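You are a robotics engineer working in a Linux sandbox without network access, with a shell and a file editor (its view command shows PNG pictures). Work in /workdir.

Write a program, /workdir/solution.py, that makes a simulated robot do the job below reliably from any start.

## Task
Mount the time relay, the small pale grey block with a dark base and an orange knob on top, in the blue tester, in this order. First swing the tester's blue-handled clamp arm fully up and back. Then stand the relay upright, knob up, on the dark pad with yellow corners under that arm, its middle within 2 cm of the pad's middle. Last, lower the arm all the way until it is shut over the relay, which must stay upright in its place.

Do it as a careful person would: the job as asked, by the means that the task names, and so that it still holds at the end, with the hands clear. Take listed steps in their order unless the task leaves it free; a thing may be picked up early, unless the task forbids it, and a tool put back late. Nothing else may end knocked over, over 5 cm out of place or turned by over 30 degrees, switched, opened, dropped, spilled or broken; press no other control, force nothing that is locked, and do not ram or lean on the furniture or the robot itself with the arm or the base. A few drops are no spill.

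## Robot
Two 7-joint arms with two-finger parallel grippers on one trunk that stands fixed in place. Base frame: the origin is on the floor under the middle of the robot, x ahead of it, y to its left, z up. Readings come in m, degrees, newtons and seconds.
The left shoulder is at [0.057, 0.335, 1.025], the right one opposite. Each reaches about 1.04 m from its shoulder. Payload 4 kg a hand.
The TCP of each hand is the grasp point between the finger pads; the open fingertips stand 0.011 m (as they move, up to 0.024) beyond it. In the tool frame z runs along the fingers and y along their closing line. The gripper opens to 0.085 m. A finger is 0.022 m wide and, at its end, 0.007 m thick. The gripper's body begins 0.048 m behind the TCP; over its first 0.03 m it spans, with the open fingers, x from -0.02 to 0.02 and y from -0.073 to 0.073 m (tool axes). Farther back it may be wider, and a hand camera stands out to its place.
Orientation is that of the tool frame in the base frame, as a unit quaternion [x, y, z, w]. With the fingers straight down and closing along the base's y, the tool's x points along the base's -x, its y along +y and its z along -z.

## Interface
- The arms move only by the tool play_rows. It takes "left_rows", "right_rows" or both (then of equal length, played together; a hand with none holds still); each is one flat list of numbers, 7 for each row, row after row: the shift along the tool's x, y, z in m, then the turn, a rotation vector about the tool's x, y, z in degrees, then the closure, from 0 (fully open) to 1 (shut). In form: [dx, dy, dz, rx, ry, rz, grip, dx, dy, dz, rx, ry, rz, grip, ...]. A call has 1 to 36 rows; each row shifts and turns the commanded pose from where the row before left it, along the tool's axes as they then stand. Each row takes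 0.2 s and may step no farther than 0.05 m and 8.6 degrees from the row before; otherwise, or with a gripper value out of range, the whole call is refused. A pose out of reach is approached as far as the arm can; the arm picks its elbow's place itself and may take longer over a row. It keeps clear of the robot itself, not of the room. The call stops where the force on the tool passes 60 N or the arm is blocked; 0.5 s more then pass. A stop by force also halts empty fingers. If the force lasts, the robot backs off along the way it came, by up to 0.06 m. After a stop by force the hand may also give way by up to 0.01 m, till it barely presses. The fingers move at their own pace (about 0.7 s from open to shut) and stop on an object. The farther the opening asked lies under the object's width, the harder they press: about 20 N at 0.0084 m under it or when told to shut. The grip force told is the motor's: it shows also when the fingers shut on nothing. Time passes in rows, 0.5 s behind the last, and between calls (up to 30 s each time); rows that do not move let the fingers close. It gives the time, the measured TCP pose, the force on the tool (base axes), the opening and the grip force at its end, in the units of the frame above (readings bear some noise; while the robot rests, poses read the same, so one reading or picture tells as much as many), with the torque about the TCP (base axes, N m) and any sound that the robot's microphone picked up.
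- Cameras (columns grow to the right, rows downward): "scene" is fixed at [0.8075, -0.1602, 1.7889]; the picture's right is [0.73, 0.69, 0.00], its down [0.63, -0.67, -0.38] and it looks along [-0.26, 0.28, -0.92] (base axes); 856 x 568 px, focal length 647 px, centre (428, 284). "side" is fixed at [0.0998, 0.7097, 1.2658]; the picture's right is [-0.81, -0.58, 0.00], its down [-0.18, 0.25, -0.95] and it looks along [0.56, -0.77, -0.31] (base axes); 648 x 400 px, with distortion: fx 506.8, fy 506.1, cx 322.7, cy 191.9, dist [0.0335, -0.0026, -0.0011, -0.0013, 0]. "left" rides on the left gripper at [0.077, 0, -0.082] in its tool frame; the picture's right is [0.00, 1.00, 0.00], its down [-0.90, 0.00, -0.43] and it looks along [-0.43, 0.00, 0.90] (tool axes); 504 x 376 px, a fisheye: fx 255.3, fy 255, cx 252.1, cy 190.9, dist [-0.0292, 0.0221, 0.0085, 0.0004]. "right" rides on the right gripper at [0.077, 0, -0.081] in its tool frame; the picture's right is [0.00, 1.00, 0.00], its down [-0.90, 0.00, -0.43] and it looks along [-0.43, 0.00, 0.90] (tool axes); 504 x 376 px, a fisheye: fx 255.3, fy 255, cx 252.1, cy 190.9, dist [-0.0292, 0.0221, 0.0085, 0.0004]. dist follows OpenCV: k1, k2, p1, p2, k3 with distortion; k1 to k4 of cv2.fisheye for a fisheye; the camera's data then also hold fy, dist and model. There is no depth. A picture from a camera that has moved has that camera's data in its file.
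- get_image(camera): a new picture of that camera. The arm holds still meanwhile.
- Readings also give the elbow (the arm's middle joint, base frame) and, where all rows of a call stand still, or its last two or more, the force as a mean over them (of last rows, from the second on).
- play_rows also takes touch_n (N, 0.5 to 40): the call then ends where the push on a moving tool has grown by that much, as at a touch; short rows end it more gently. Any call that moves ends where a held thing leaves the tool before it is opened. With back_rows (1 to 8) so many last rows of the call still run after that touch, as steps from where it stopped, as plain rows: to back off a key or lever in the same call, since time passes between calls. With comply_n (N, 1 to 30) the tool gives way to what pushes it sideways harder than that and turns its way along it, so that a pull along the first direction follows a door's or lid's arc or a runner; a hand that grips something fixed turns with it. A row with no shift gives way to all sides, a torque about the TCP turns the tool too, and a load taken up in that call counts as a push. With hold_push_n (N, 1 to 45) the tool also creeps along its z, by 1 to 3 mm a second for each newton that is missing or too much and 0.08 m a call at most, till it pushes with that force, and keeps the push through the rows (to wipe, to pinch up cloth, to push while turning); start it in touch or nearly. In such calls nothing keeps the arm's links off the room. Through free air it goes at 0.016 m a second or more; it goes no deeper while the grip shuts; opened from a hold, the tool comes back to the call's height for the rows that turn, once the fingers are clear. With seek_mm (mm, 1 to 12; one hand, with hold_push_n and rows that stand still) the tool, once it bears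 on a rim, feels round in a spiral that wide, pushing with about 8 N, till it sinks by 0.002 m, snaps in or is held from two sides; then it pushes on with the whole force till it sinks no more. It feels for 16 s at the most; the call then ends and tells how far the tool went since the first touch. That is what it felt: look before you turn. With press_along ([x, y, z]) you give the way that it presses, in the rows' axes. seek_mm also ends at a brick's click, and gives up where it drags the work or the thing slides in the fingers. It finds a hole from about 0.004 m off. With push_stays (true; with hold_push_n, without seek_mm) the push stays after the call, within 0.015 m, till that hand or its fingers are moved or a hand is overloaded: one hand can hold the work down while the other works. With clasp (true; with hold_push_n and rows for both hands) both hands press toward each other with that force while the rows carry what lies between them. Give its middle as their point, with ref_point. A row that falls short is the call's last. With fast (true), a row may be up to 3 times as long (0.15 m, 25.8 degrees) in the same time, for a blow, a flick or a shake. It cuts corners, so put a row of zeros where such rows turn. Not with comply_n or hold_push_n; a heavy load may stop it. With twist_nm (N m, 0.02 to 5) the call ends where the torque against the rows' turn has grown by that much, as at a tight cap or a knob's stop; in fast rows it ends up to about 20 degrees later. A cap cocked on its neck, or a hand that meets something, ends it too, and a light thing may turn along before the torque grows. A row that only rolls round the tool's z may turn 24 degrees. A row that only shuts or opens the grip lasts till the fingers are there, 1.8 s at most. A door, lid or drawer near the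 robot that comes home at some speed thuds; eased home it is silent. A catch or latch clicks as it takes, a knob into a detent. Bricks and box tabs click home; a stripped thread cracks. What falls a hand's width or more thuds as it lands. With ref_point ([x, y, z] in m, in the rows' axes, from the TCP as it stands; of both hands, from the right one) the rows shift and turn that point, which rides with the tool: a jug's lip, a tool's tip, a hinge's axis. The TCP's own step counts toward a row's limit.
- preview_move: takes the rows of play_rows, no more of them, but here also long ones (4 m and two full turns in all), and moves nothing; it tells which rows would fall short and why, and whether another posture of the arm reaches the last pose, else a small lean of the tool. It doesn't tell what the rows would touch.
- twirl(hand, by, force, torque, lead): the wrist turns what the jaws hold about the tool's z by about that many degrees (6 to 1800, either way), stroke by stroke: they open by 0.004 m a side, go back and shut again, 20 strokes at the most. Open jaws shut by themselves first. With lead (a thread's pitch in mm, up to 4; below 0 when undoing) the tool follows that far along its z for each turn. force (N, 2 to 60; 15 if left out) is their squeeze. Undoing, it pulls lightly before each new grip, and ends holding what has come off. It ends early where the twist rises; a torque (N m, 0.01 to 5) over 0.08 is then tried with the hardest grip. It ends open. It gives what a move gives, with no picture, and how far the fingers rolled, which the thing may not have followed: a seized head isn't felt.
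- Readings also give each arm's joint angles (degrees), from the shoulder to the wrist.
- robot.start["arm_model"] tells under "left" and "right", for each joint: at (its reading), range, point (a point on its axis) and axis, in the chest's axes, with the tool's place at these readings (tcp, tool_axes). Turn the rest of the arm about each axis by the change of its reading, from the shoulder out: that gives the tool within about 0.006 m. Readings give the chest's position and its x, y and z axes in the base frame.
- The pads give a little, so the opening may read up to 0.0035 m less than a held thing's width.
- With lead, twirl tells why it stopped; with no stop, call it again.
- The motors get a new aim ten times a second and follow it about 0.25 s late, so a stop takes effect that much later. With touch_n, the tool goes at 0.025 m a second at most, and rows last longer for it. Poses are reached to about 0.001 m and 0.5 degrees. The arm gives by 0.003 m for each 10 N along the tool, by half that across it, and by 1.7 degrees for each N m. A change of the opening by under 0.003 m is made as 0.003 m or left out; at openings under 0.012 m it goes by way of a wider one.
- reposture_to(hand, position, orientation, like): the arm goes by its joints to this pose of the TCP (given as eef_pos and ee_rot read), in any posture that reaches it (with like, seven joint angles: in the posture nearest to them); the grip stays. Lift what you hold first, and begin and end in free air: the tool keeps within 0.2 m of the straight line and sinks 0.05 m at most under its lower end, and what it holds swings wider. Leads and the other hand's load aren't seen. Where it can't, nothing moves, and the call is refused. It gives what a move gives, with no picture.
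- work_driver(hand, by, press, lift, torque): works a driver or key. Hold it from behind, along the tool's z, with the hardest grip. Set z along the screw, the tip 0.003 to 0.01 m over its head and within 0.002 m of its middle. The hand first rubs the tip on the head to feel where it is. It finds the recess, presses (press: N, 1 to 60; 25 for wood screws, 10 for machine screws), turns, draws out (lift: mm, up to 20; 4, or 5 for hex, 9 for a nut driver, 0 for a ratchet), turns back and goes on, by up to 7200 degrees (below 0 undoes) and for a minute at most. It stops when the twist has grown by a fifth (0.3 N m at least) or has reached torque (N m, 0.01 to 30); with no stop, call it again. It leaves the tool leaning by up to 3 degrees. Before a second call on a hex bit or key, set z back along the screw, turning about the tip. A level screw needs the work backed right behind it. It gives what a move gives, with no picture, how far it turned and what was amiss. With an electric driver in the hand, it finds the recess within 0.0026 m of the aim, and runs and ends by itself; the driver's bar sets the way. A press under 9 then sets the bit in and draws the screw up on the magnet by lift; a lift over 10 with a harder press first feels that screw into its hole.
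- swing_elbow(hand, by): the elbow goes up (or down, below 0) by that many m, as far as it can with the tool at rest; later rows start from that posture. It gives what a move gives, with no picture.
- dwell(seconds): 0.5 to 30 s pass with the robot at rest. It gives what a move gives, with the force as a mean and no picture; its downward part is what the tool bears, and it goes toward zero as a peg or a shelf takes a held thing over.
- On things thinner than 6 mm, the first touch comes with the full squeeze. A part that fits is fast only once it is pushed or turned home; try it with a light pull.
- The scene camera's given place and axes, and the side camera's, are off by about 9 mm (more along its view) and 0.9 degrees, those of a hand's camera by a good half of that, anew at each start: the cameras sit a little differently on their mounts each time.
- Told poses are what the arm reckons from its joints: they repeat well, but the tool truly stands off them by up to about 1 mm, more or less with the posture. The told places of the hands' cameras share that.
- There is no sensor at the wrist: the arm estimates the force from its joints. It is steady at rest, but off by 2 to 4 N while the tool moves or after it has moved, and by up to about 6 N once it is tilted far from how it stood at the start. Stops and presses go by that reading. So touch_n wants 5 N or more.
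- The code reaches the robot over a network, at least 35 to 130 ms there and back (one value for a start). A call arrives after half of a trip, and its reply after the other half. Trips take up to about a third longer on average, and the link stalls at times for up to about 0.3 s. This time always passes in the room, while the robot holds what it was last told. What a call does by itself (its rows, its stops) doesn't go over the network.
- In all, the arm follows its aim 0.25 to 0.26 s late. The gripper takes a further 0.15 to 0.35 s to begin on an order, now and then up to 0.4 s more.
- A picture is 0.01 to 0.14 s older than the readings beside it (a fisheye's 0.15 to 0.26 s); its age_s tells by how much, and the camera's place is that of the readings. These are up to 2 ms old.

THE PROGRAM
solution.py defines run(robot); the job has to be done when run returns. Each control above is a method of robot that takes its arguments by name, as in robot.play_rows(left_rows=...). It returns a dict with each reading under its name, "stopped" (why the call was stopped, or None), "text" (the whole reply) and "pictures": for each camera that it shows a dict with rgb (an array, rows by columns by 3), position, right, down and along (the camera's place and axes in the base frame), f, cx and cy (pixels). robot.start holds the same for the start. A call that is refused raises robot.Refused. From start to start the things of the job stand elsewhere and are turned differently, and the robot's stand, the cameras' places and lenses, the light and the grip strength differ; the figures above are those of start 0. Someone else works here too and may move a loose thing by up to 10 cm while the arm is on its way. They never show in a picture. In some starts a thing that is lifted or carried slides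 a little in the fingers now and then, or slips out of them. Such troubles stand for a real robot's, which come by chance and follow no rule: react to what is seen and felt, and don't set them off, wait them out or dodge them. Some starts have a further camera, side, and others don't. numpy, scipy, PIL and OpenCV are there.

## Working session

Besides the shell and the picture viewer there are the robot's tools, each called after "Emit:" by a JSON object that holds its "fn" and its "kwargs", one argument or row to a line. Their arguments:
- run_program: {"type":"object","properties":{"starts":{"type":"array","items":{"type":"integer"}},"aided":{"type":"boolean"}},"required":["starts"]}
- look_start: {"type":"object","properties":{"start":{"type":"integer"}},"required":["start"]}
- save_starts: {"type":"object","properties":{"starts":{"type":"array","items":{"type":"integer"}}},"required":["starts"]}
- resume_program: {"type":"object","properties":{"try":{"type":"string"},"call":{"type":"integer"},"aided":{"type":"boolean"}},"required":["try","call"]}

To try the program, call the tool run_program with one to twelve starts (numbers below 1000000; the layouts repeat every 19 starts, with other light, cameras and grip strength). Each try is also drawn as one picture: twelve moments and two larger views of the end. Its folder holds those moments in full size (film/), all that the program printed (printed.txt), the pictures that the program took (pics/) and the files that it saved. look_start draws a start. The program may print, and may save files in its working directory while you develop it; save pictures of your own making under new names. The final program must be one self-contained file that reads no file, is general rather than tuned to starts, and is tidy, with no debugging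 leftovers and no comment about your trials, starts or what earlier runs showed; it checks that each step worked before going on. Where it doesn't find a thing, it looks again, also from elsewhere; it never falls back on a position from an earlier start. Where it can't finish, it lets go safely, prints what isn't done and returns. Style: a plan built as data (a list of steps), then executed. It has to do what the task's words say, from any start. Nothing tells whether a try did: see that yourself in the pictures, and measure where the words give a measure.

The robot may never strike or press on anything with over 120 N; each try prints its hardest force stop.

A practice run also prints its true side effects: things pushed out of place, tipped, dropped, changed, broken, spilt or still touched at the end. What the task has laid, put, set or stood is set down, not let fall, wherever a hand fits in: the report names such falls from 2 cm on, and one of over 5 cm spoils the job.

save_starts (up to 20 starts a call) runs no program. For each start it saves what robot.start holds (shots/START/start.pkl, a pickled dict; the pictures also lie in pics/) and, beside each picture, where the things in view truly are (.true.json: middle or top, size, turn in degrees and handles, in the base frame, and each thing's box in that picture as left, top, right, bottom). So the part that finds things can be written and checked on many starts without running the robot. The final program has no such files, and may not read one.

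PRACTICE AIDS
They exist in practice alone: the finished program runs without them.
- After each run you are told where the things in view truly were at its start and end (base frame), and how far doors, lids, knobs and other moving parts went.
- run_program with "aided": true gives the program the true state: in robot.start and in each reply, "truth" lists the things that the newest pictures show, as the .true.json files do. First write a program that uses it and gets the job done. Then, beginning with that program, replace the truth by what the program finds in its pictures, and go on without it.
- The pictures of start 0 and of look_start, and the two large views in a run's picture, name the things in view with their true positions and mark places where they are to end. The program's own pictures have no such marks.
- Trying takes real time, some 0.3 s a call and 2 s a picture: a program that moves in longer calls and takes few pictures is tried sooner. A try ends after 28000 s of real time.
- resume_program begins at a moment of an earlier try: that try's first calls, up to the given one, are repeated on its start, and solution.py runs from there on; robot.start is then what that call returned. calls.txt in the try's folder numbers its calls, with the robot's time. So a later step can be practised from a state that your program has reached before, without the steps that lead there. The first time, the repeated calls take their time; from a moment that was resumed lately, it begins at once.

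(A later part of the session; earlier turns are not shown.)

View /workdir/runs/021_start400/film.png

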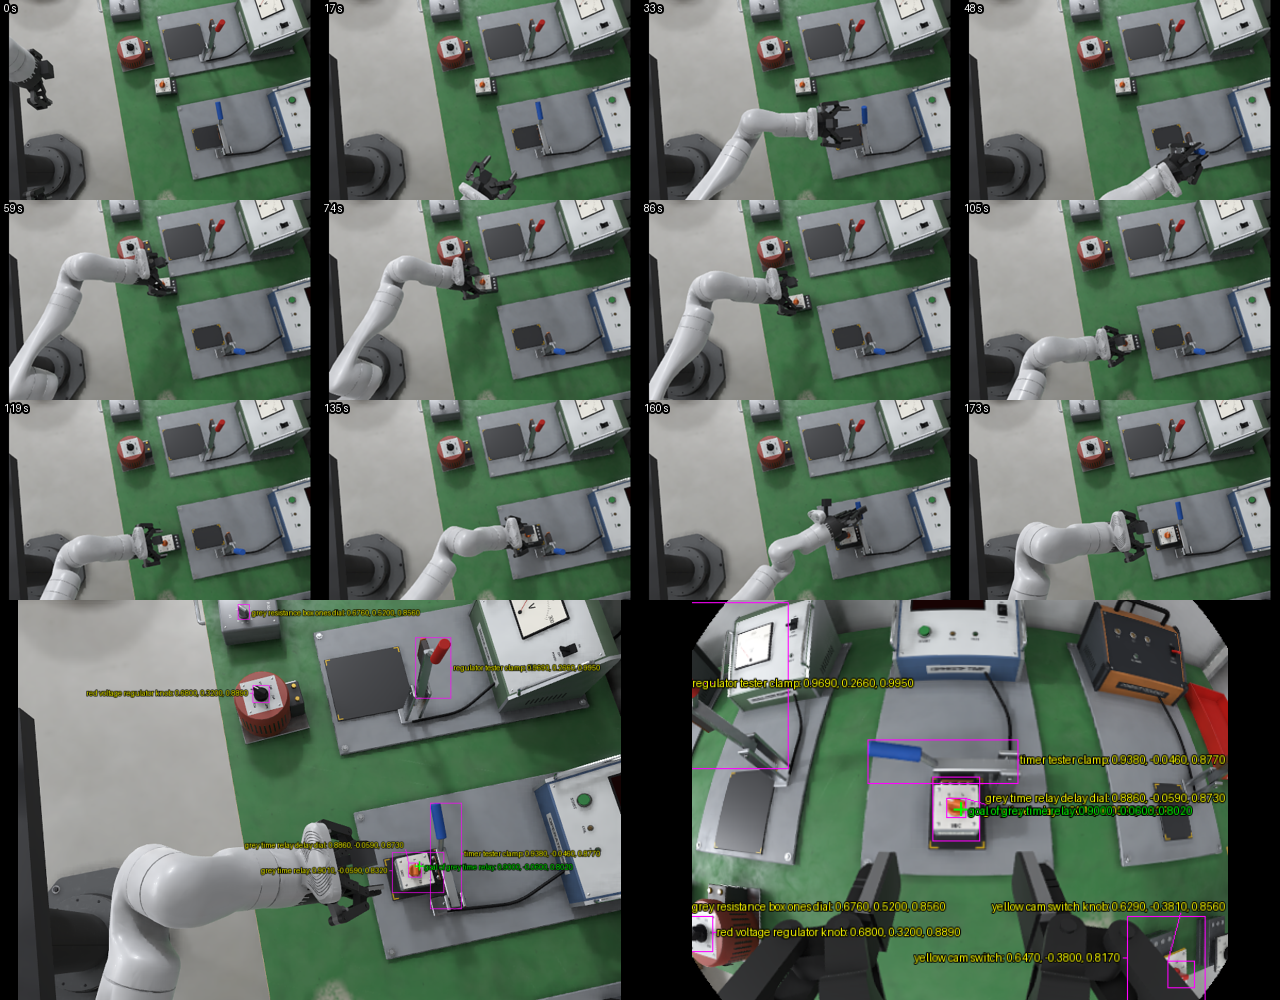

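Emit:
{"fn": "run_program", "kwargs": {
  "starts": [412,413,414,415,416,417,418,419,420,421,422,423]
}}

```text
start 412: the program ran to its end; ended at 134 s after 91 calls; force stops 0; side effects: none; picture: runs/022_start412/film.png
truly, at the start (base frame, m): timer tester clamp middle [0.888, -0.046, 0.876], turned to -0.0 degrees (shut 0.0, open 80.0); grey time relay middle [0.597, -0.103, 0.82], turned -95.0 degrees; timer tester pad top [0.85, -0.06, 0.802], turned -90.0 degrees; red voltage regulator knob middle [0.63, 0.32, 0.889], turned to 0.0 degrees (shut 0.0, open 270.0); grey time relay delay dial middle [0.582, -0.101, 0.861], turned to 0.0 degrees (shut 0.0, open 150.0); red voltage regulator middle [0.642, 0.321, 0.834], turned -86.0 degrees
truly, at the end (base frame, m): timer tester clamp middle [0.888, -0.046, 0.877], turned to 0.0 degrees (shut 0.0, open 80.0); grey time relay middle [0.848, -0.06, 0.832], turned -90.0 degrees; timer tester pad top [0.85, -0.06, 0.802], turned -90.0 degrees; grey time relay delay dial middle [0.833, -0.06, 0.873], turned to 0.0 degrees (shut 0.0, open 150.0); yellow cam switch knob middle [0.628, -0.309, 0.856], turned to 0.0 degrees (shut 0.0, open 150.0); yellow cam switch middle [0.646, -0.308, 0.817], turned -86.0 degrees; regulator tester clamp middle [0.919, 0.266, 0.995], turned to 80.0 degrees (shut 0.0, open 80.0); red voltage regulator knob middle [0.63, 0.32, 0.889], turned to 0.0 degrees (shut 0.0, open 270.0); grey resistance box ones dial middle [0.626, 0.52, 0.856], turned to 0.0 degrees (shut 0.0, open 270.0); grey resistance box tens dial middle [0.629, 0.574, 0.856], turned to 210.0 degrees (shut 0.0, open 270.0); grey resistance box hundreds dial middle [0.631, 0.627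, 0.856], turned to 120.0 degrees (shut 0.0, open 270.0)
truly, parts that move: timer tester clamp turns from 0 (shut) to 80 (open) degrees: -0 at the start, -0 to 80 on the way, 0 at the end; red voltage regulator knob turns from 0 (shut) to 270 (open) degrees: 0 at the start, 0 to 0 on the way, 0 at the end; grey time relay delay dial turns from 0 (shut) to 150 (open) degrees: 0 at the start, 0 to 0 on the way, 0 at the end; grey resistance box ones dial turns from 0 (shut) to 270 (open) degrees: 0 at the start, 0 to 0 on the way, 0 at the end; grey resistance box tens dial turns from 0 (shut) to 270 (open) degrees: 210 at the start, 210 to 210 on the way, 210 at the end; grey resistance box hundreds dial turns from 0 (shut) to 270 (open) degrees: 120 at the start, 120 to 120 on the way, 120 at the end; yellow cam switch knob turns from 0 (shut) to 150 (open) degrees: 0 at the start, 0 to 0 on the way, 0 at the end; regulator tester clamp turns from 0 (shut) to 80 (open) degrees: 80 at the start, 80 to 80 on the way, 80 at the end
Could not grip the relay: the relay is no longer where it was
The relay stands on the pad and the clamp is shut.

start 413: the program ran to its end; ended at 130 s after 78 calls; force stops 0; side effects: none; picture: runs/022_start413/film.png
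truly, at the start (base frame, m): timer tester clamp middle [0.888, 0.053, 0.876], turned to -0.0 degrees (shut 0.0, open 80.0); grey time relay middle [0.635, 0.28, 0.82], turned -95.0 degrees; timer tester pad top [0.85, 0.04, 0.802], turned -90.0 degrees; yellow cam switch knob middle [0.628, -0.25, 0.856], turned to 0.0 degrees (shut 0.0, open 150.0); yellow cam switch middle [0.646, -0.249, 0.817], turned -86.0 degrees; black cam switch knob middle [0.628, -0.388, 0.856], turned to 0.0 degrees (shut 0.0, open 150.0)
truly, at the end (base frame, m): timer tester clamp middle [0.888, 0.053, 0.877], turned to 0.0 degrees (shut 0.0, open 80.0); grey time relay middle [0.85, 0.04, 0.832], turned -90.0 degrees; timer tester pad top [0.85, 0.04, 0.802], turned -90.0 degrees; grey time relay delay dial middle [0.835, 0.04, 0.873], turned to 0.0 degrees (shut 0.0, open 150.0); yellow cam switch knob middle [0.628, -0.25, 0.856], turned to 0.0 degrees (shut 0.0, open 150.0); regulator tester clamp middle [0.919, 0.365, 0.995], turned to 80.0 degrees (shut 0.0, open 80.0); yellow cam switch middle [0.646, -0.249, 0.817], turned -86.0 degrees; black cam switch knob middle [0.628, -0.388, 0.856], turned to 0.0 degrees (shut 0.0, open 150.0); red voltage regulator knob middle [0.63, 0.42, 0.889], turned to 0.0 degrees (shut 0.0, open 270.0)
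truly, parts that move: timer tester clamp turns from 0 (shut) to 80 (open) degrees: -0 at the start, -0 to 80 on the way, 0 at the end; yellow cam switch knob turns from 0 (shut) to 150 (open) degrees: 0 at the start, 0 to 0 on the way, 0 at the end; black cam switch knob turns from 0 (shut) to 150 (open) degrees: 0 at the start, 0 to 0 on the way, 0 at the end; grey time relay delay dial turns from 0 (shut) to 150 (open) degrees: 0 at the start, 0 to 0 on the way, 0 at the end; regulator tester clamp turns from 0 (shut) to 80 (open) degrees: 80 at the start, 80 to 80 on the way, 80 at the end; red voltage regulator knob turns from 0 (shut) to 270 (open) degrees: 0 at the start, 0 to 0 on the way, 0 at the end; timer tester start button slides from 0 (shut) to 3 (open) mm: -0 at the start, -0 to -0 on the way, -0 at the end; timer tester power switch turns from 0 (shut) to 50 (open) degrees: -0 at the start, -0 to -0 on the way, -0 at the end
The relay stands on the pad and the clamp is shut.

start 414: the program ran to its end; ended at 124 s after 82 calls; force stops 0; side effects: none; picture: runs/022_start414/film.png
truly, at the start (base frame, m): timer tester clamp middle [0.838, 0.003, 0.876], turned to -0.0 degrees (shut 0.0, open 80.0); grey time relay middle [0.595, -0.001, 0.82], turned -95.0 degrees; timer tester pad top [0.8, -0.01, 0.802], turned -90.0 degrees; yellow cam switch knob middle [0.578, -0.302, 0.856], turned to 0.0 degrees (shut 0.0, open 150.0); red voltage regulator knob middle [0.58, 0.37, 0.889], turned to 0.0 degrees (shut 0.0, open 270.0); grey time relay delay dial middle [0.58, 0.001, 0.861], turned to 0.0 degrees (shut 0.0, open 150.0); yellow cam switch middle [0.596, -0.301, 0.817], turned -86.0 degrees; red voltage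 regulator middle [0.592, 0.371, 0.834], turned -86.0 degrees; black cam switch knob middle [0.578, -0.44, 0.856], turned to 0.0 degrees (shut 0.0, open 150.0); black cam switch middle [0.596, -0.441, 0.817], turned -93.0 degrees
truly, at the end (base frame, m): timer tester clamp middle [0.838, 0.003, 0.877], turned to 0.0 degrees (shut 0.0, open 80.0); grey time relay middle [0.8, -0.011, 0.832], turned -90.0 degrees; timer tester pad top [0.8, -0.01, 0.802], turned -90.0 degrees; grey time relay delay dial middle [0.785, -0.011, 0.873], turned to 0.0 degrees (shut 0.0, open 150.0); yellow cam switch knob middle [0.578, -0.302, 0.856], turned to 0.0 degrees (shut 0.0, open 150.0); black cam switch knob middle [0.578, -0.44, 0.856], turned to 0.0 degrees (shut 0.0, open 150.0); regulator tester clamp middle [0.869, 0.315, 0.995], turned to 80.0 degrees (shut 0.0, open 80.0); yellow cam switch middle [0.596, -0.301, 0.817], turned -86.0 degrees; black cam switch middle [0.596, -0.441, 0.817], turned -93.0 degrees; red voltage regulator knob middle [0.58, 0.37, 0.889], turned to 0.0 degrees (shut 0.0, open 270.0)
truly, parts that move: timer tester clamp turns from 0 (shut) to 80 (open) degrees: -0 at the start, -0 to 80 on the way, 0 at the end; yellow cam switch knob turns from 0 (shut) to 150 (open) degrees: 0 at the start, 0 to 0 on the way, 0 at the end; red voltage regulator knob turns from 0 (shut) to 270 (open) degrees: 0 at the start, 0 to 0 on the way, 0 at the end; grey time relay delay dial turns from 0 (shut) to 150 (open) degrees: 0 at the start, 0 to 0 on the way, 0 at the end; black cam switch knob turns from 0 (shut) to 150 (open) degrees: 0 at the start, 0 to 0 on the way, 0 at the end; regulator tester clamp turns from 0 (shut) to 80 (open) degrees: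 80 at the start, 80 to 80 on the way, 80 at the end; timer tester start button slides from 0 (shut) to 3 (open) mm: -0 at the start, -0 to -0 on the way, -0 at the end; timer tester power switch turns from 0 (shut) to 50 (open) degrees: -0 at the start, -0 to -0 on the way, -0 at the end
The relay stands on the pad and the clamp is shut.

start 415: the program ran to its end; ended at 177 s after 114 calls; force stops 0; side effects: none; picture: runs/022_start415/film.png
truly, at the start (base frame, m): timer tester clamp middle [0.838, -0.047, 0.876], turned to -0.0 degrees (shut 0.0, open 80.0); grey time relay middle [0.529, 0.062, 0.82], turned -95.0 degrees; timer tester pad top [0.8, -0.06, 0.802], turned -90.0 degrees; grey time relay delay dial middle [0.514, 0.064, 0.861], turned to 0.0 degrees (shut 0.0, open 150.0); red voltage regulator knob middle [0.58, 0.32, 0.889], turned to 0.0 degrees (shut 0.0, open 270.0)
truly, at the end (base frame, m): timer tester clamp middle [0.838, -0.047, 0.877], turned to 0.0 degrees (shut 0.0, open 80.0); grey time relay middle [0.8, -0.061, 0.832], turned -90.0 degrees; timer tester pad top [0.8, -0.06, 0.802], turned -90.0 degrees; grey time relay delay dial middle [0.785, -0.061, 0.873], turned to 0.0 degrees (shut 0.0, open 150.0); red voltage regulator knob middle [0.58, 0.32, 0.889], turned to 0.0 degrees (shut 0.0, open 270.0); regulator tester clamp middle [0.869, 0.265, 0.995], turned to 80.0 degrees (shut 0.0, open 80.0); grey resistance box ones dial middle [0.576, 0.52, 0.856], turned to 0.0 degrees (shut 0.0, open 270.0); grey resistance box tens dial middle [0.579, 0.573, 0.856], turned to 210.0 degrees (shut 0.0, open 270.0); yellow cam switch knob middle [0.548, -0.381, 0.856], turned to 0.0 degrees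 (shut 0.0, open 150.0); grey resistance box hundreds dial middle [0.582, 0.627, 0.856], turned to 120.0 degrees (shut 0.0, open 270.0); yellow cam switch middle [0.566, -0.38, 0.817], turned -86.0 degrees; red voltage regulator middle [0.592, 0.321, 0.834], turned -86.0 degrees; grey resistance box thousands dial middle [0.584, 0.681, 0.856], turned to 0.0 degrees (shut 0.0, open 270.0); grey resistance box middle [0.59, 0.6, 0.822], turned -93.0 degrees
truly, parts that move: timer tester clamp turns from 0 (shut) to 80 (open) degrees: -0 at the start, -0 to 80 on the way, 0 at the end; grey time relay delay dial turns from 0 (shut) to 150 (open) degrees: 0 at the start, 0 to 0 on the way, 0 at the end; red voltage regulator knob turns from 0 (shut) to 270 (open) degrees: 0 at the start, 0 to 0 on the way, 0 at the end; grey resistance box ones dial turns from 0 (shut) to 270 (open) degrees: 0 at the start, 0 to 0 on the way, 0 at the end; grey resistance box tens dial turns from 0 (shut) to 270 (open) degrees: 210 at the start, 210 to 210 on the way, 210 at the end; grey resistance box hundreds dial turns from 0 (shut) to 270 (open) degrees: 120 at the start, 120 to 120 on the way, 120 at the end; grey resistance box thousands dial turns from 0 (shut) to 270 (open) degrees: 0 at the start, 0 to 0 on the way, 0 at the end; yellow cam switch knob turns from 0 (shut) to 150 (open) degrees: 0 at the start, 0 to 0 on the way, 0 at the end
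Could not carry the relay to the pad: stopped in row 14 (right hand): the held thing left the tool; the commanded pose is now the measured one
Could not carry the relay to the pad: stopped in row 17 (right hand): the held thing left the tool; the commanded pose is now the measured one
The relay stands on the pad and the clamp is shut.

start 416: the program ran to its end; ended at 132 s after 79 calls; force stops 0; side effects: none; picture: runs/022_start416/film.png
truly, at the start (base frame, m): timer tester clamp middle [0.938, 0.003, 0.876], turned to -0.0 degrees (shut 0.0, open 80.0); grey time relay middle [0.659, 0.266, 0.82], turned -95.0 degrees; timer tester pad top [0.9, -0.01, 0.802], turned -90.0 degrees
truly, at the end (base frame, m): timer tester clamp middle [0.938, 0.003, 0.877], turned to 0.1 degrees (shut 0.0, open 80.0); grey time relay middle [0.9, -0.009, 0.832], turned -90.0 degrees; timer tester pad top [0.9, -0.01, 0.802], turned -90.0 degrees; grey time relay delay dial middle [0.885, -0.009, 0.873], turned to 0.0 degrees (shut 0.0, open 150.0); regulator tester clamp middle [0.969, 0.315, 0.995], turned to 80.0 degrees (shut 0.0, open 80.0); yellow cam switch knob middle [0.73, -0.331, 0.856], turned to 0.0 degrees (shut 0.0, open 150.0); yellow cam switch middle [0.748, -0.33, 0.817], turned -86.0 degrees; red voltage regulator knob middle [0.68, 0.37, 0.889], turned to 0.0 degrees (shut 0.0, open 270.0)
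truly, parts that move: timer tester clamp turns from 0 (shut) to 80 (open) degrees: -0 at the start, -0 to 80 on the way, 0.1 at the end; grey time relay delay dial turns from 0 (shut) to 150 (open) degrees: 0 at the start, 0 to 0 on the way, 0 at the end; regulator tester clamp turns from 0 (shut) to 80 (open) degrees: 80 at the start, 80 to 80 on the way, 80 at the end; red voltage regulator knob turns from 0 (shut) to 270 (open) degrees: 0 at the start, 0 to 0 on the way, 0 at the end; yellow cam switch knob turns from 0 (shut) to 150 (open) degrees: 0 at the start, 0 to 0 on the way, 0 at the end; timer tester start button slides from 0 (shut) to 3 (open) mm: -0 at the start, -0 to -0 on the way, -0 at the end; timer tester power switch turns from 0 (shut) to 50 (open) degrees: -0 at the start, -0 to -0 on the way, -0 at the end; regulator tester power switch turns from 0 (shut) to 50 (open) degrees: -0 at the start, -0 to -0 on the way, -0 at the end
The relay stands on the pad and the clamp is shut.

start 417: the program ran to its end; ended at 121 s after 78 calls; force stops 0; side effects: none; picture: runs/022_start417/film.png
truly, at the start (base frame, m): timer tester clamp middle [0.888, 0.003, 0.876], turned to -0.0 degrees (shut 0.0, open 80.0); grey time relay middle [0.684, -0.098, 0.82], turned -95.0 degrees; timer tester pad top [0.85, -0.01, 0.802], turned -90.0 degrees; red voltage regulator knob middle [0.63, 0.37, 0.889], turned to 0.0 degrees (shut 0.0, open 270.0); red voltage regulator middle [0.642, 0.371, 0.834], turned -86.0 degrees
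truly, at the end (base frame, m): timer tester clamp middle [0.888, 0.003, 0.877], turned to 0.0 degrees (shut 0.0, open 80.0); grey time relay middle [0.852, -0.01, 0.832], turned -90.0 degrees; timer tester pad top [0.85, -0.01, 0.802], turned -90.0 degrees; grey time relay delay dial middle [0.837, -0.01, 0.873], turned to 0.0 degrees (shut 0.0, open 150.0); yellow cam switch knob middle [0.628, -0.289, 0.856], turned to 0.0 degrees (shut 0.0, open 150.0); regulator tester clamp middle [0.919, 0.315, 0.995], turned to 80.0 degrees (shut 0.0, open 80.0); yellow cam switch middle [0.646, -0.288, 0.817], turned -86.0 degrees; black cam switch knob middle [0.628, -0.427, 0.856], turned to 0.0 degrees (shut 0.0, open 150.0); red voltage regulator knob middle [0.63, 0.37, 0.889], turned to 0.0 degrees (shut 0.0, open 270.0)
truly, parts that move: timer tester clamp turns from 0 (shut) to 80 (open) degrees: -0 at the start, -0 to 80 on the way, 0 at the end; red voltage regulator knob turns from 0 (shut) to 270 (open) degrees: 0 at the start, 0 to 0 on the way, 0 at the end; black cam switch knob turns from 0 (shut) to 150 (open) degrees: 0 at the start, 0 to 0 on the way, 0 at the end; yellow cam switch knob turns from 0 (shut) to 150 (open) degrees: 0 at the start, 0 to 0 on the way, 0 at the end; grey time relay delay dial turns from 0 (shut) to 150 (open) degrees: 0 at the start, 0 to 0 on the way, 0 at the end; regulator tester clamp turns from 0 (shut) to 80 (open) degrees: 80 at the start, 80 to 80 on the way, 80 at the end; timer tester start button slides from 0 (shut) to 3 (open) mm: -0 at the start, -0 to -0 on the way, -0 at the end; timer tester power switch turns from 0 (shut) to 50 (open) degrees: -0 at the start, -0 to -0 on the way, -0 at the end
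The relay stands on the pad and the clamp is shut.

start 418: the program ran to its end; ended at 149 s after 90 calls; force stops 0; side effects: none; picture: runs/022_start418/film.png
truly, at the start (base frame, m): timer tester clamp middle [0.888, 0.053, 0.876], turned to -0.0 degrees (shut 0.0, open 80.0); grey time relay middle [0.574, 0.259, 0.82], turned -95.0 degrees; timer tester pad top [0.85, 0.04, 0.802], turned -90.0 degrees; grey time relay delay dial middle [0.559, 0.261, 0.861], turned to 0.0 degrees (shut 0.0, open 150.0); yellow cam switch knob middle [0.628, -0.117, 0.856], turned to 0.0 degrees (shut 0.0, open 150.0); red voltage regulator knob middle [0.63, 0.42, 0.889], turned to 0.0 degrees (shut 0.0, open 270.0); black cam switch knob middle [0.628, -0.255, 0.856], turned to 0.0 degrees (shut 0.0, open 150.0); yellow cam switch middle [0.646, -0.116, 0.817], turned -86.0 degrees
truly, at the end (base frame, m): timer tester clamp middle [0.888, 0.053, 0.877], turned to 0.0 degrees (shut 0.0, open 80.0); grey time relay middle [0.852, 0.041, 0.832], turned -90.0 degrees; timer tester pad top [0.85, 0.04, 0.802], turned -90.0 degrees; grey time relay delay dial middle [0.837, 0.041, 0.873], turned to 0.0 degrees (shut 0.0, open 150.0); yellow cam switch knob middle [0.628, -0.117, 0.856], turned to 0.0 degrees (shut 0.0, open 150.0); yellow cam switch middle [0.646, -0.116, 0.817], turned -86.0 degrees; black cam switch knob middle [0.628, -0.255, 0.856], turned to 0.0 degrees (shut 0.0, open 150.0); regulator tester clamp middle [0.919, 0.365, 0.995], turned to 80.0 degrees (shut 0.0, open 80.0); black cam switch middle [0.646, -0.256, 0.817], turned -93.0 degrees; red voltage regulator knob middle [0.63, 0.42, 0.889], turned to 0.0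 degrees (shut 0.0, open 270.0)
truly, parts that move: timer tester clamp turns from 0 (shut) to 80 (open) degrees: -0 at the start, -0 to 80 on the way, 0 at the end; grey time relay delay dial turns from 0 (shut) to 150 (open) degrees: 0 at the start, 0 to 0 on the way, 0 at the end; yellow cam switch knob turns from 0 (shut) to 150 (open) degrees: 0 at the start, 0 to 0 on the way, 0 at the end; red voltage regulator knob turns from 0 (shut) to 270 (open) degrees: 0 at the start, 0 to 0 on the way, 0 at the end; black cam switch knob turns from 0 (shut) to 150 (open) degrees: 0 at the start, 0 to 0 on the way, 0 at the end; regulator tester clamp turns from 0 (shut) to 80 (open) degrees: 80 at the start, 80 to 80 on the way, 80 at the end; timer tester start button slides from 0 (shut) to 3 (open) mm: -0 at the start, -0 to -0 on the way, -0 at the end; timer tester power switch turns from 0 (shut) to 50 (open) degrees: -0 at the start, -0 to -0 on the way, -0 at the end
Could not grip the relay: the relay is no longer where it was
The relay stands on the pad and the clamp is shut.

start 419: the program ran to its end; ended at 126 s after 81 calls; force stops 0; side effects: none; picture: runs/022_start419/film.png
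truly, at the start (base frame, m): timer tester clamp middle [0.938, -0.046, 0.876], turned to -0.0 degrees (shut 0.0, open 80.0); grey time relay middle [0.784, 0.157, 0.82], turned -95.0 degrees; timer tester pad top [0.9, -0.06, 0.802], turned -90.0 degrees; yellow cam switch knob middle [0.629, -0.381, 0.856], turned to 0.0 degrees (shut 0.0, open 150.0); yellow cam switch middle [0.647, -0.38, 0.817], turned -86.0 degrees
truly, at the end (base frame, m): timer tester clamp middle [0.938, -0.046, 0.877], turned to 0.0 degrees (shut 0.0, open 80.0); grey time relay middle [0.901, -0.059, 0.832], turned -90.0 degrees; timer tester pad top [0.9, -0.06, 0.802], turned -90.0 degrees; grey time relay delay dial middle [0.886, -0.059, 0.873], turned to 0.0 degrees (shut 0.0, open 150.0); regulator tester clamp middle [0.969, 0.266, 0.995], turned to 80.0 degrees (shut 0.0, open 80.0); black cam switch knob middle [0.629, -0.519, 0.856], turned to 0.0 degrees (shut 0.0, open 150.0); yellow cam switch knob middle [0.629, -0.381, 0.856], turned to 0.0 degrees (shut 0.0, open 150.0); yellow cam switch middle [0.647, -0.38, 0.817], turned -86.0 degrees; red voltage regulator knob middle [0.68, 0.32, 0.889], turned to 0.0 degrees (shut 0.0, open 270.0)
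truly, parts that move: timer tester clamp turns from 0 (shut) to 80 (open) degrees: -0 at the start, -0 to 80 on the way, 0 at the end; yellow cam switch knob turns from 0 (shut) to 150 (open) degrees: 0 at the start, 0 to 0 on the way, 0 at the end; black cam switch knob turns from 0 (shut) to 150 (open) degrees: 0 at the start, 0 to 0 on the way, 0 at the end; grey time relay delay dial turns from 0 (shut) to 150 (open) degrees: 0 at the start, 0 to 0 on the way, 0 at the end; regulator tester clamp turns from 0 (shut) to 80 (open) degrees: 80 at the start, 80 to 80 on the way, 80 at the end; red voltage regulator knob turns from 0 (shut) to 270 (open) degrees: 0 at the start, 0 to 0 on the way, 0 at the end; timer tester start button slides from 0 (shut) to 3 (open) mm: -0 at the start, -0 to -0 on the way, -0 at the end; timer tester power switch turns from 0 (shut) to 50 (open) degrees: -0 at the start, -0 to -0 on the way, -0 at the end
The relay stands on the pad and the clamp is shut.

start 420: the program ran to its end; ended at 132 s after 78 calls; force stops 0; side effects: none; picture: runs/022_start420/film.png
truly, at the start (base frame, m): timer tester clamp middle [0.888, 0.003, 0.876], turned to -0.0 degrees (shut 0.0, open 80.0); grey time relay middle [0.735, 0.189, 0.82], turned -95.0 degrees; timer tester pad top [0.85, -0.01, 0.802], turned -90.0 degrees; yellow cam switch knob middle [0.628, -0.157, 0.856], turned to 0.0 degrees (shut 0.0, open 150.0)
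truly, at the end (base frame, m): timer tester clamp middle [0.888, 0.003, 0.877], turned to 0.0 degrees (shut 0.0, open 80.0); grey time relay middle [0.85, -0.009, 0.832], turned -90.0 degrees; timer tester pad top [0.85, -0.01, 0.802], turned -90.0 degrees; grey time relay delay dial middle [0.835, -0.009, 0.873], turned to 0.0 degrees (shut 0.0, open 150.0); yellow cam switch knob middle [0.628, -0.157, 0.856], turned to 0.0 degrees (shut 0.0, open 150.0); yellow cam switch middle [0.646, -0.156, 0.817], turned -86.0 degrees; black cam switch knob middle [0.628, -0.295, 0.856], turned to 0.0 degrees (shut 0.0, open 150.0); regulator tester clamp middle [0.919, 0.315, 0.995], turned to 80.0 degrees (shut 0.0, open 80.0); black cam switch middle [0.646, -0.296, 0.817], turned -93.0 degrees; red voltage regulator knob middle [0.63, 0.37, 0.889], turned to 0.0 degrees (shut 0.0, open 270.0)
truly, parts that move: timer tester clamp turns from 0 (shut) to 80 (open) degrees: -0 at the start, -0 to 80 on the way, 0 at the end; yellow cam switch knob turns from 0 (shut) to 150 (open) degrees: 0 at the start, 0 to 0 on the way, 0 at the end; black cam switch knob turns from 0 (shut) to 150 (open) degrees: 0 at the start, 0 to 0 on the way, 0 at the end; grey time relay delay dial turns from 0 (shut) to 150 (open) degrees: 0 at the start, 0 to 0 on the way, 0 at the end; regulator tester clamp turns from 0 (shut) to 80 (open) degrees: 80 at the start, 80 to 80 on the way, 80 at the end; red voltage regulator knob turns from 0 (shut) to 270 (open) degrees: 0 at the start, 0 to 0 on the way, 0 at the end; timer tester start button slides from 0 (shut) to 3 (open) mm: -0 at the start, -0 to -0 on the way, -0 at the end; timer tester power switch turns from 0 (shut) to 50 (open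) degrees: -0 at the start, -0 to -0 on the way, -0 at the end
The relay stands on the pad and the clamp is shut.

start 421: the program ran to its end; ended at 120 s after 78 calls; force stops 0; side effects: none; picture: runs/022_start421/film.png
truly, at the start (base frame, m): timer tester clamp middle [0.938, 0.054, 0.876], turned to -0.0 degrees (shut 0.0, open 80.0); grey time relay middle [0.716, -0.044, 0.82], turned -95.0 degrees; timer tester pad top [0.9, 0.04, 0.802], turned -90.0 degrees; grey time relay delay dial middle [0.701, -0.042, 0.861], turned to 0.0 degrees (shut 0.0, open 150.0); red voltage regulator knob middle [0.68, 0.42, 0.889], turned to 0.0 degrees (shut 0.0, open 270.0); yellow cam switch knob middle [0.729, -0.281, 0.856], turned to 0.0 degrees (shut 0.0, open 150.0)
truly, at the end (base frame, m): timer tester clamp middle [0.938, 0.054, 0.877], turned to 0.0 degrees (shut 0.0, open 80.0); grey time relay middle [0.9, 0.04, 0.832], turned -90.0 degrees; timer tester pad top [0.9, 0.04, 0.802], turned -90.0 degrees; grey time relay delay dial middle [0.885, 0.04, 0.873], turned to 0.0 degrees (shut 0.0, open 150.0); regulator tester clamp middle [0.969, 0.366, 0.995], turned to 80.0 degrees (shut 0.0, open 80.0); yellow cam switch knob middle [0.729, -0.281, 0.856], turned to 0.0 degrees (shut 0.0, open 150.0); yellow cam switch middle [0.747, -0.28, 0.817], turned -86.0 degrees; red voltage regulator knob middle [0.68, 0.42, 0.889], turned to 0.0 degrees (shut 0.0, open 270.0)
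truly, parts that move: timer tester clamp turns from 0 (shut) to 80 (open) degrees: -0 at the start, -0 to 80 on the way, 0 at the end; grey time relay delay dial turns from 0 (shut) to 150 (open) degrees: 0 at the start, 0 to 0 on the way, 0 at the end; red voltage regulator knob turns from 0 (shut) to 270 (open) degrees: 0 at the start, 0 to 0 on the way, 0 at the end; yellow cam switch knob turns from 0 (shut) to 150 (open) degrees: 0 at the start, 0 to 0 on the way, 0 at the end; regulator tester clamp turns from 0 (shut) to 80 (open) degrees: 80 at the start, 80 to 80 on the way, 80 at the end; timer tester start button slides from 0 (shut) to 3 (open) mm: -0 at the start, -0 to -0 on the way, -0 at the end; timer tester power switch turns from 0 (shut) to 50 (open) degrees: -0 at the start, -0 to -0 on the way, -0 at the end; regulator tester power switch turns from 0 (shut) to 50 (open) degrees: -0 at the start, -0 to -0 on the way, -0 at the end
The relay stands on the pad and the clamp is shut.

start 422: the program ran to its end; ended at 125 s after 79 calls; force stops 0; side effects: none; picture: runs/022_start422/film.png
truly, at the start (base frame, m): timer tester clamp middle [0.838, -0.047, 0.876], turned to -0.0 degrees (shut 0.0, open 80.0); grey time relay middle [0.604, -0.106, 0.82], turned -95.0 degrees; timer tester pad top [0.8, -0.06, 0.802], turned -90.0 degrees; red voltage regulator knob middle [0.58, 0.32, 0.889], turned to 0.0 degrees (shut 0.0, open 270.0); yellow cam switch knob middle [0.578, -0.287, 0.856], turned to 0.0 degrees (shut 0.0, open 150.0); red voltage regulator middle [0.592, 0.321, 0.834], turned -86.0 degrees; grey time relay delay dial middle [0.589, -0.104, 0.861], turned to 0.0 degrees (shut 0.0, open 150.0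); black cam switch knob middle [0.578, -0.425, 0.856], turned to 0.0 degrees (shut 0.0, open 150.0); yellow cam switch middle [0.596, -0.286, 0.817], turned -86.0 degrees; black cam switch middle [0.596, -0.426, 0.817], turned -93.0 degrees
truly, at the end (base frame, m): timer tester clamp middle [0.838, -0.047, 0.877], turned to 0.0 degrees (shut 0.0, open 80.0); grey time relay middle [0.8, -0.059, 0.832], turned -90.0 degrees; timer tester pad top [0.8, -0.06, 0.802], turned -90.0 degrees; grey time relay delay dial middle [0.785, -0.059, 0.873], turned to 0.0 degrees (shut 0.0, open 150.0); yellow cam switch knob middle [0.578, -0.287, 0.856], turned to 0.0 degrees (shut 0.0, open 150.0); yellow cam switch middle [0.596, -0.286, 0.817], turned -86.0 degrees; regulator tester clamp middle [0.869, 0.265, 0.995], turned to 80.0 degrees (shut 0.0, open 80.0); red voltage regulator knob middle [0.58, 0.32, 0.889], turned to 0.0 degrees (shut 0.0, open 270.0); grey resistance box ones dial middle [0.576, 0.52, 0.856], turned to 0.0 degrees (shut 0.0, open 270.0); grey resistance box tens dial middle [0.579, 0.573, 0.856], turned to 210.0 degrees (shut 0.0, open 270.0); grey resistance box hundreds dial middle [0.582, 0.627, 0.856], turned to 120.0 degrees (shut 0.0, open 270.0); red voltage regulator middle [0.592, 0.321, 0.834], turned -86.0 degrees; black cam switch knob middle [0.578, -0.425, 0.856], turned to 0.0 degrees (shut 0.0, open 150.0); grey resistance box thousands dial middle [0.584, 0.681, 0.856], turned to 0.0 degrees (shut 0.0, open 270.0); grey resistance box middle [0.59, 0.6, 0.822], turned -93.0 degrees
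truly, parts that move: timer tester clamp turns from 0 (shut) to 80 (open) degrees: -0 at the start, -0 to 80 on the way, 0 at the end; red voltage regulator knob turns from 0 (shut) to 270 (open) degrees: 0 at the start, 0 to 0 on the way, 0 at the end; yellow cam switch knob turns from 0 (shut) to 150 (open) degrees: 0 at the start, 0 to 0 on the way, 0 at the end; grey time relay delay dial turns from 0 (shut) to 150 (open) degrees: 0 at the start, 0 to 0 on the way, 0 at the end; black cam switch knob turns from 0 (shut) to 150 (open) degrees: 0 at the start, 0 to 0 on the way, 0 at the end; grey resistance box ones dial turns from 0 (shut) to 270 (open) degrees: 0 at the start, 0 to 0 on the way, 0 at the end; grey resistance box tens dial turns from 0 (shut) to 270 (open) degrees: 210 at the start, 210 to 210 on the way, 210 at the end; grey resistance box hundreds dial turns from 0 (shut) to 270 (open) degrees: 120 at the start, 120 to 120 on the way, 120 at the end
The relay stands on the pad and the clamp is shut.

start 423: the program ran to its end; ended at 143 s after 93 calls; force stops 0; side effects: none; picture: runs/022_start423/film.png
truly, at the start (base frame, m): timer tester clamp middle [0.838, -0.047, 0.876], turned to -0.0 degrees (shut 0.0, open 80.0); grey time relay middle [0.566, 0.008, 0.82], turned -95.0 degrees; timer tester pad top [0.8, -0.06, 0.802], turned -90.0 degrees; grey time relay delay dial middle [0.551, 0.01, 0.861], turned to 0.0 degrees (shut 0.0, open 150.0); yellow cam switch knob middle [0.578, -0.243, 0.856], turned to 0.0 degrees (shut 0.0, open 150.0); red voltage regulator knob middle [0.58, 0.32, 0.889], turned to 0.0 degrees (shut 0.0, open 270.0); yellow cam switch middle [0.596, -0.242, 0.817], turned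 -86.0 degrees; black cam switch knob middle [0.578, -0.381, 0.856], turned to 0.0 degrees (shut 0.0, open 150.0); red voltage regulator middle [0.592, 0.321, 0.834], turned -86.0 degrees; black cam switch middle [0.596, -0.382, 0.817], turned -93.0 degrees
truly, at the end (base frame, m): timer tester clamp middle [0.838, -0.047, 0.877], turned to 0.1 degrees (shut 0.0, open 80.0); grey time relay middle [0.801, -0.059, 0.832], turned -90.0 degrees; timer tester pad top [0.8, -0.06, 0.802], turned -90.0 degrees; grey time relay delay dial middle [0.786, -0.059, 0.873], turned to 0.0 degrees (shut 0.0, open 150.0); yellow cam switch knob middle [0.578, -0.243, 0.856], turned to 0.0 degrees (shut 0.0, open 150.0); yellow cam switch middle [0.596, -0.242, 0.817], turned -86.0 degrees; red voltage regulator knob middle [0.58, 0.32, 0.889], turned to 0.0 degrees (shut 0.0, open 270.0); regulator tester clamp middle [0.869, 0.265, 0.995], turned to 80.0 degrees (shut 0.0, open 80.0); grey resistance box ones dial middle [0.576, 0.52, 0.856], turned to 0.0 degrees (shut 0.0, open 270.0); grey resistance box tens dial middle [0.579, 0.573, 0.856], turned to 210.0 degrees (shut 0.0, open 270.0); black cam switch knob middle [0.578, -0.381, 0.856], turned to 0.0 degrees (shut 0.0, open 150.0); grey resistance box hundreds dial middle [0.582, 0.627, 0.856], turned to 120.0 degrees (shut 0.0, open 270.0); black cam switch middle [0.596, -0.382, 0.817], turned -93.0 degrees; red voltage regulator middle [0.592, 0.321, 0.834], turned -86.0 degrees; grey resistance box thousands dial middle [0.584, 0.681, 0.856], turned to 0.0 degrees (shut 0.0, open 270.0); grey resistance box middle [0.59, 0.6, 0.822], turned -93.0 degrees
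truly, parts that move: timer tester clamp turns from 0 (shut) to 80 (open) degrees: -0 at the start, -0 to 80 on the way, 0.1 at the end; grey time relay delay dial turns from 0 (shut) to 150 (open) degrees: 0 at the start, 0 to 0 on the way, 0 at the end; yellow cam switch knob turns from 0 (shut) to 150 (open) degrees: 0 at the start, 0 to 0 on the way, 0 at the end; red voltage regulator knob turns from 0 (shut) to 270 (open) degrees: 0 at the start, 0 to 0 on the way, 0 at the end; black cam switch knob turns from 0 (shut) to 150 (open) degrees: 0 at the start, 0 to 0 on the way, 0 at the end; grey resistance box ones dial turns from 0 (shut) to 270 (open) degrees: 0 at the start, 0 to 0 on the way, 0 at the end; grey resistance box tens dial turns from 0 (shut) to 270 (open) degrees: 210 at the start, 210 to 210 on the way, 210 at the end; grey resistance box hundreds dial turns from 0 (shut) to 270 (open) degrees: 120 at the start, 120 to 120 on the way, 120 at the end
Could not carry the relay to the pad: stopped in row 5 (right hand): the held thing left the tool; the commanded pose is now the measured one
The relay stands on the pad and the clamp is shut.
```

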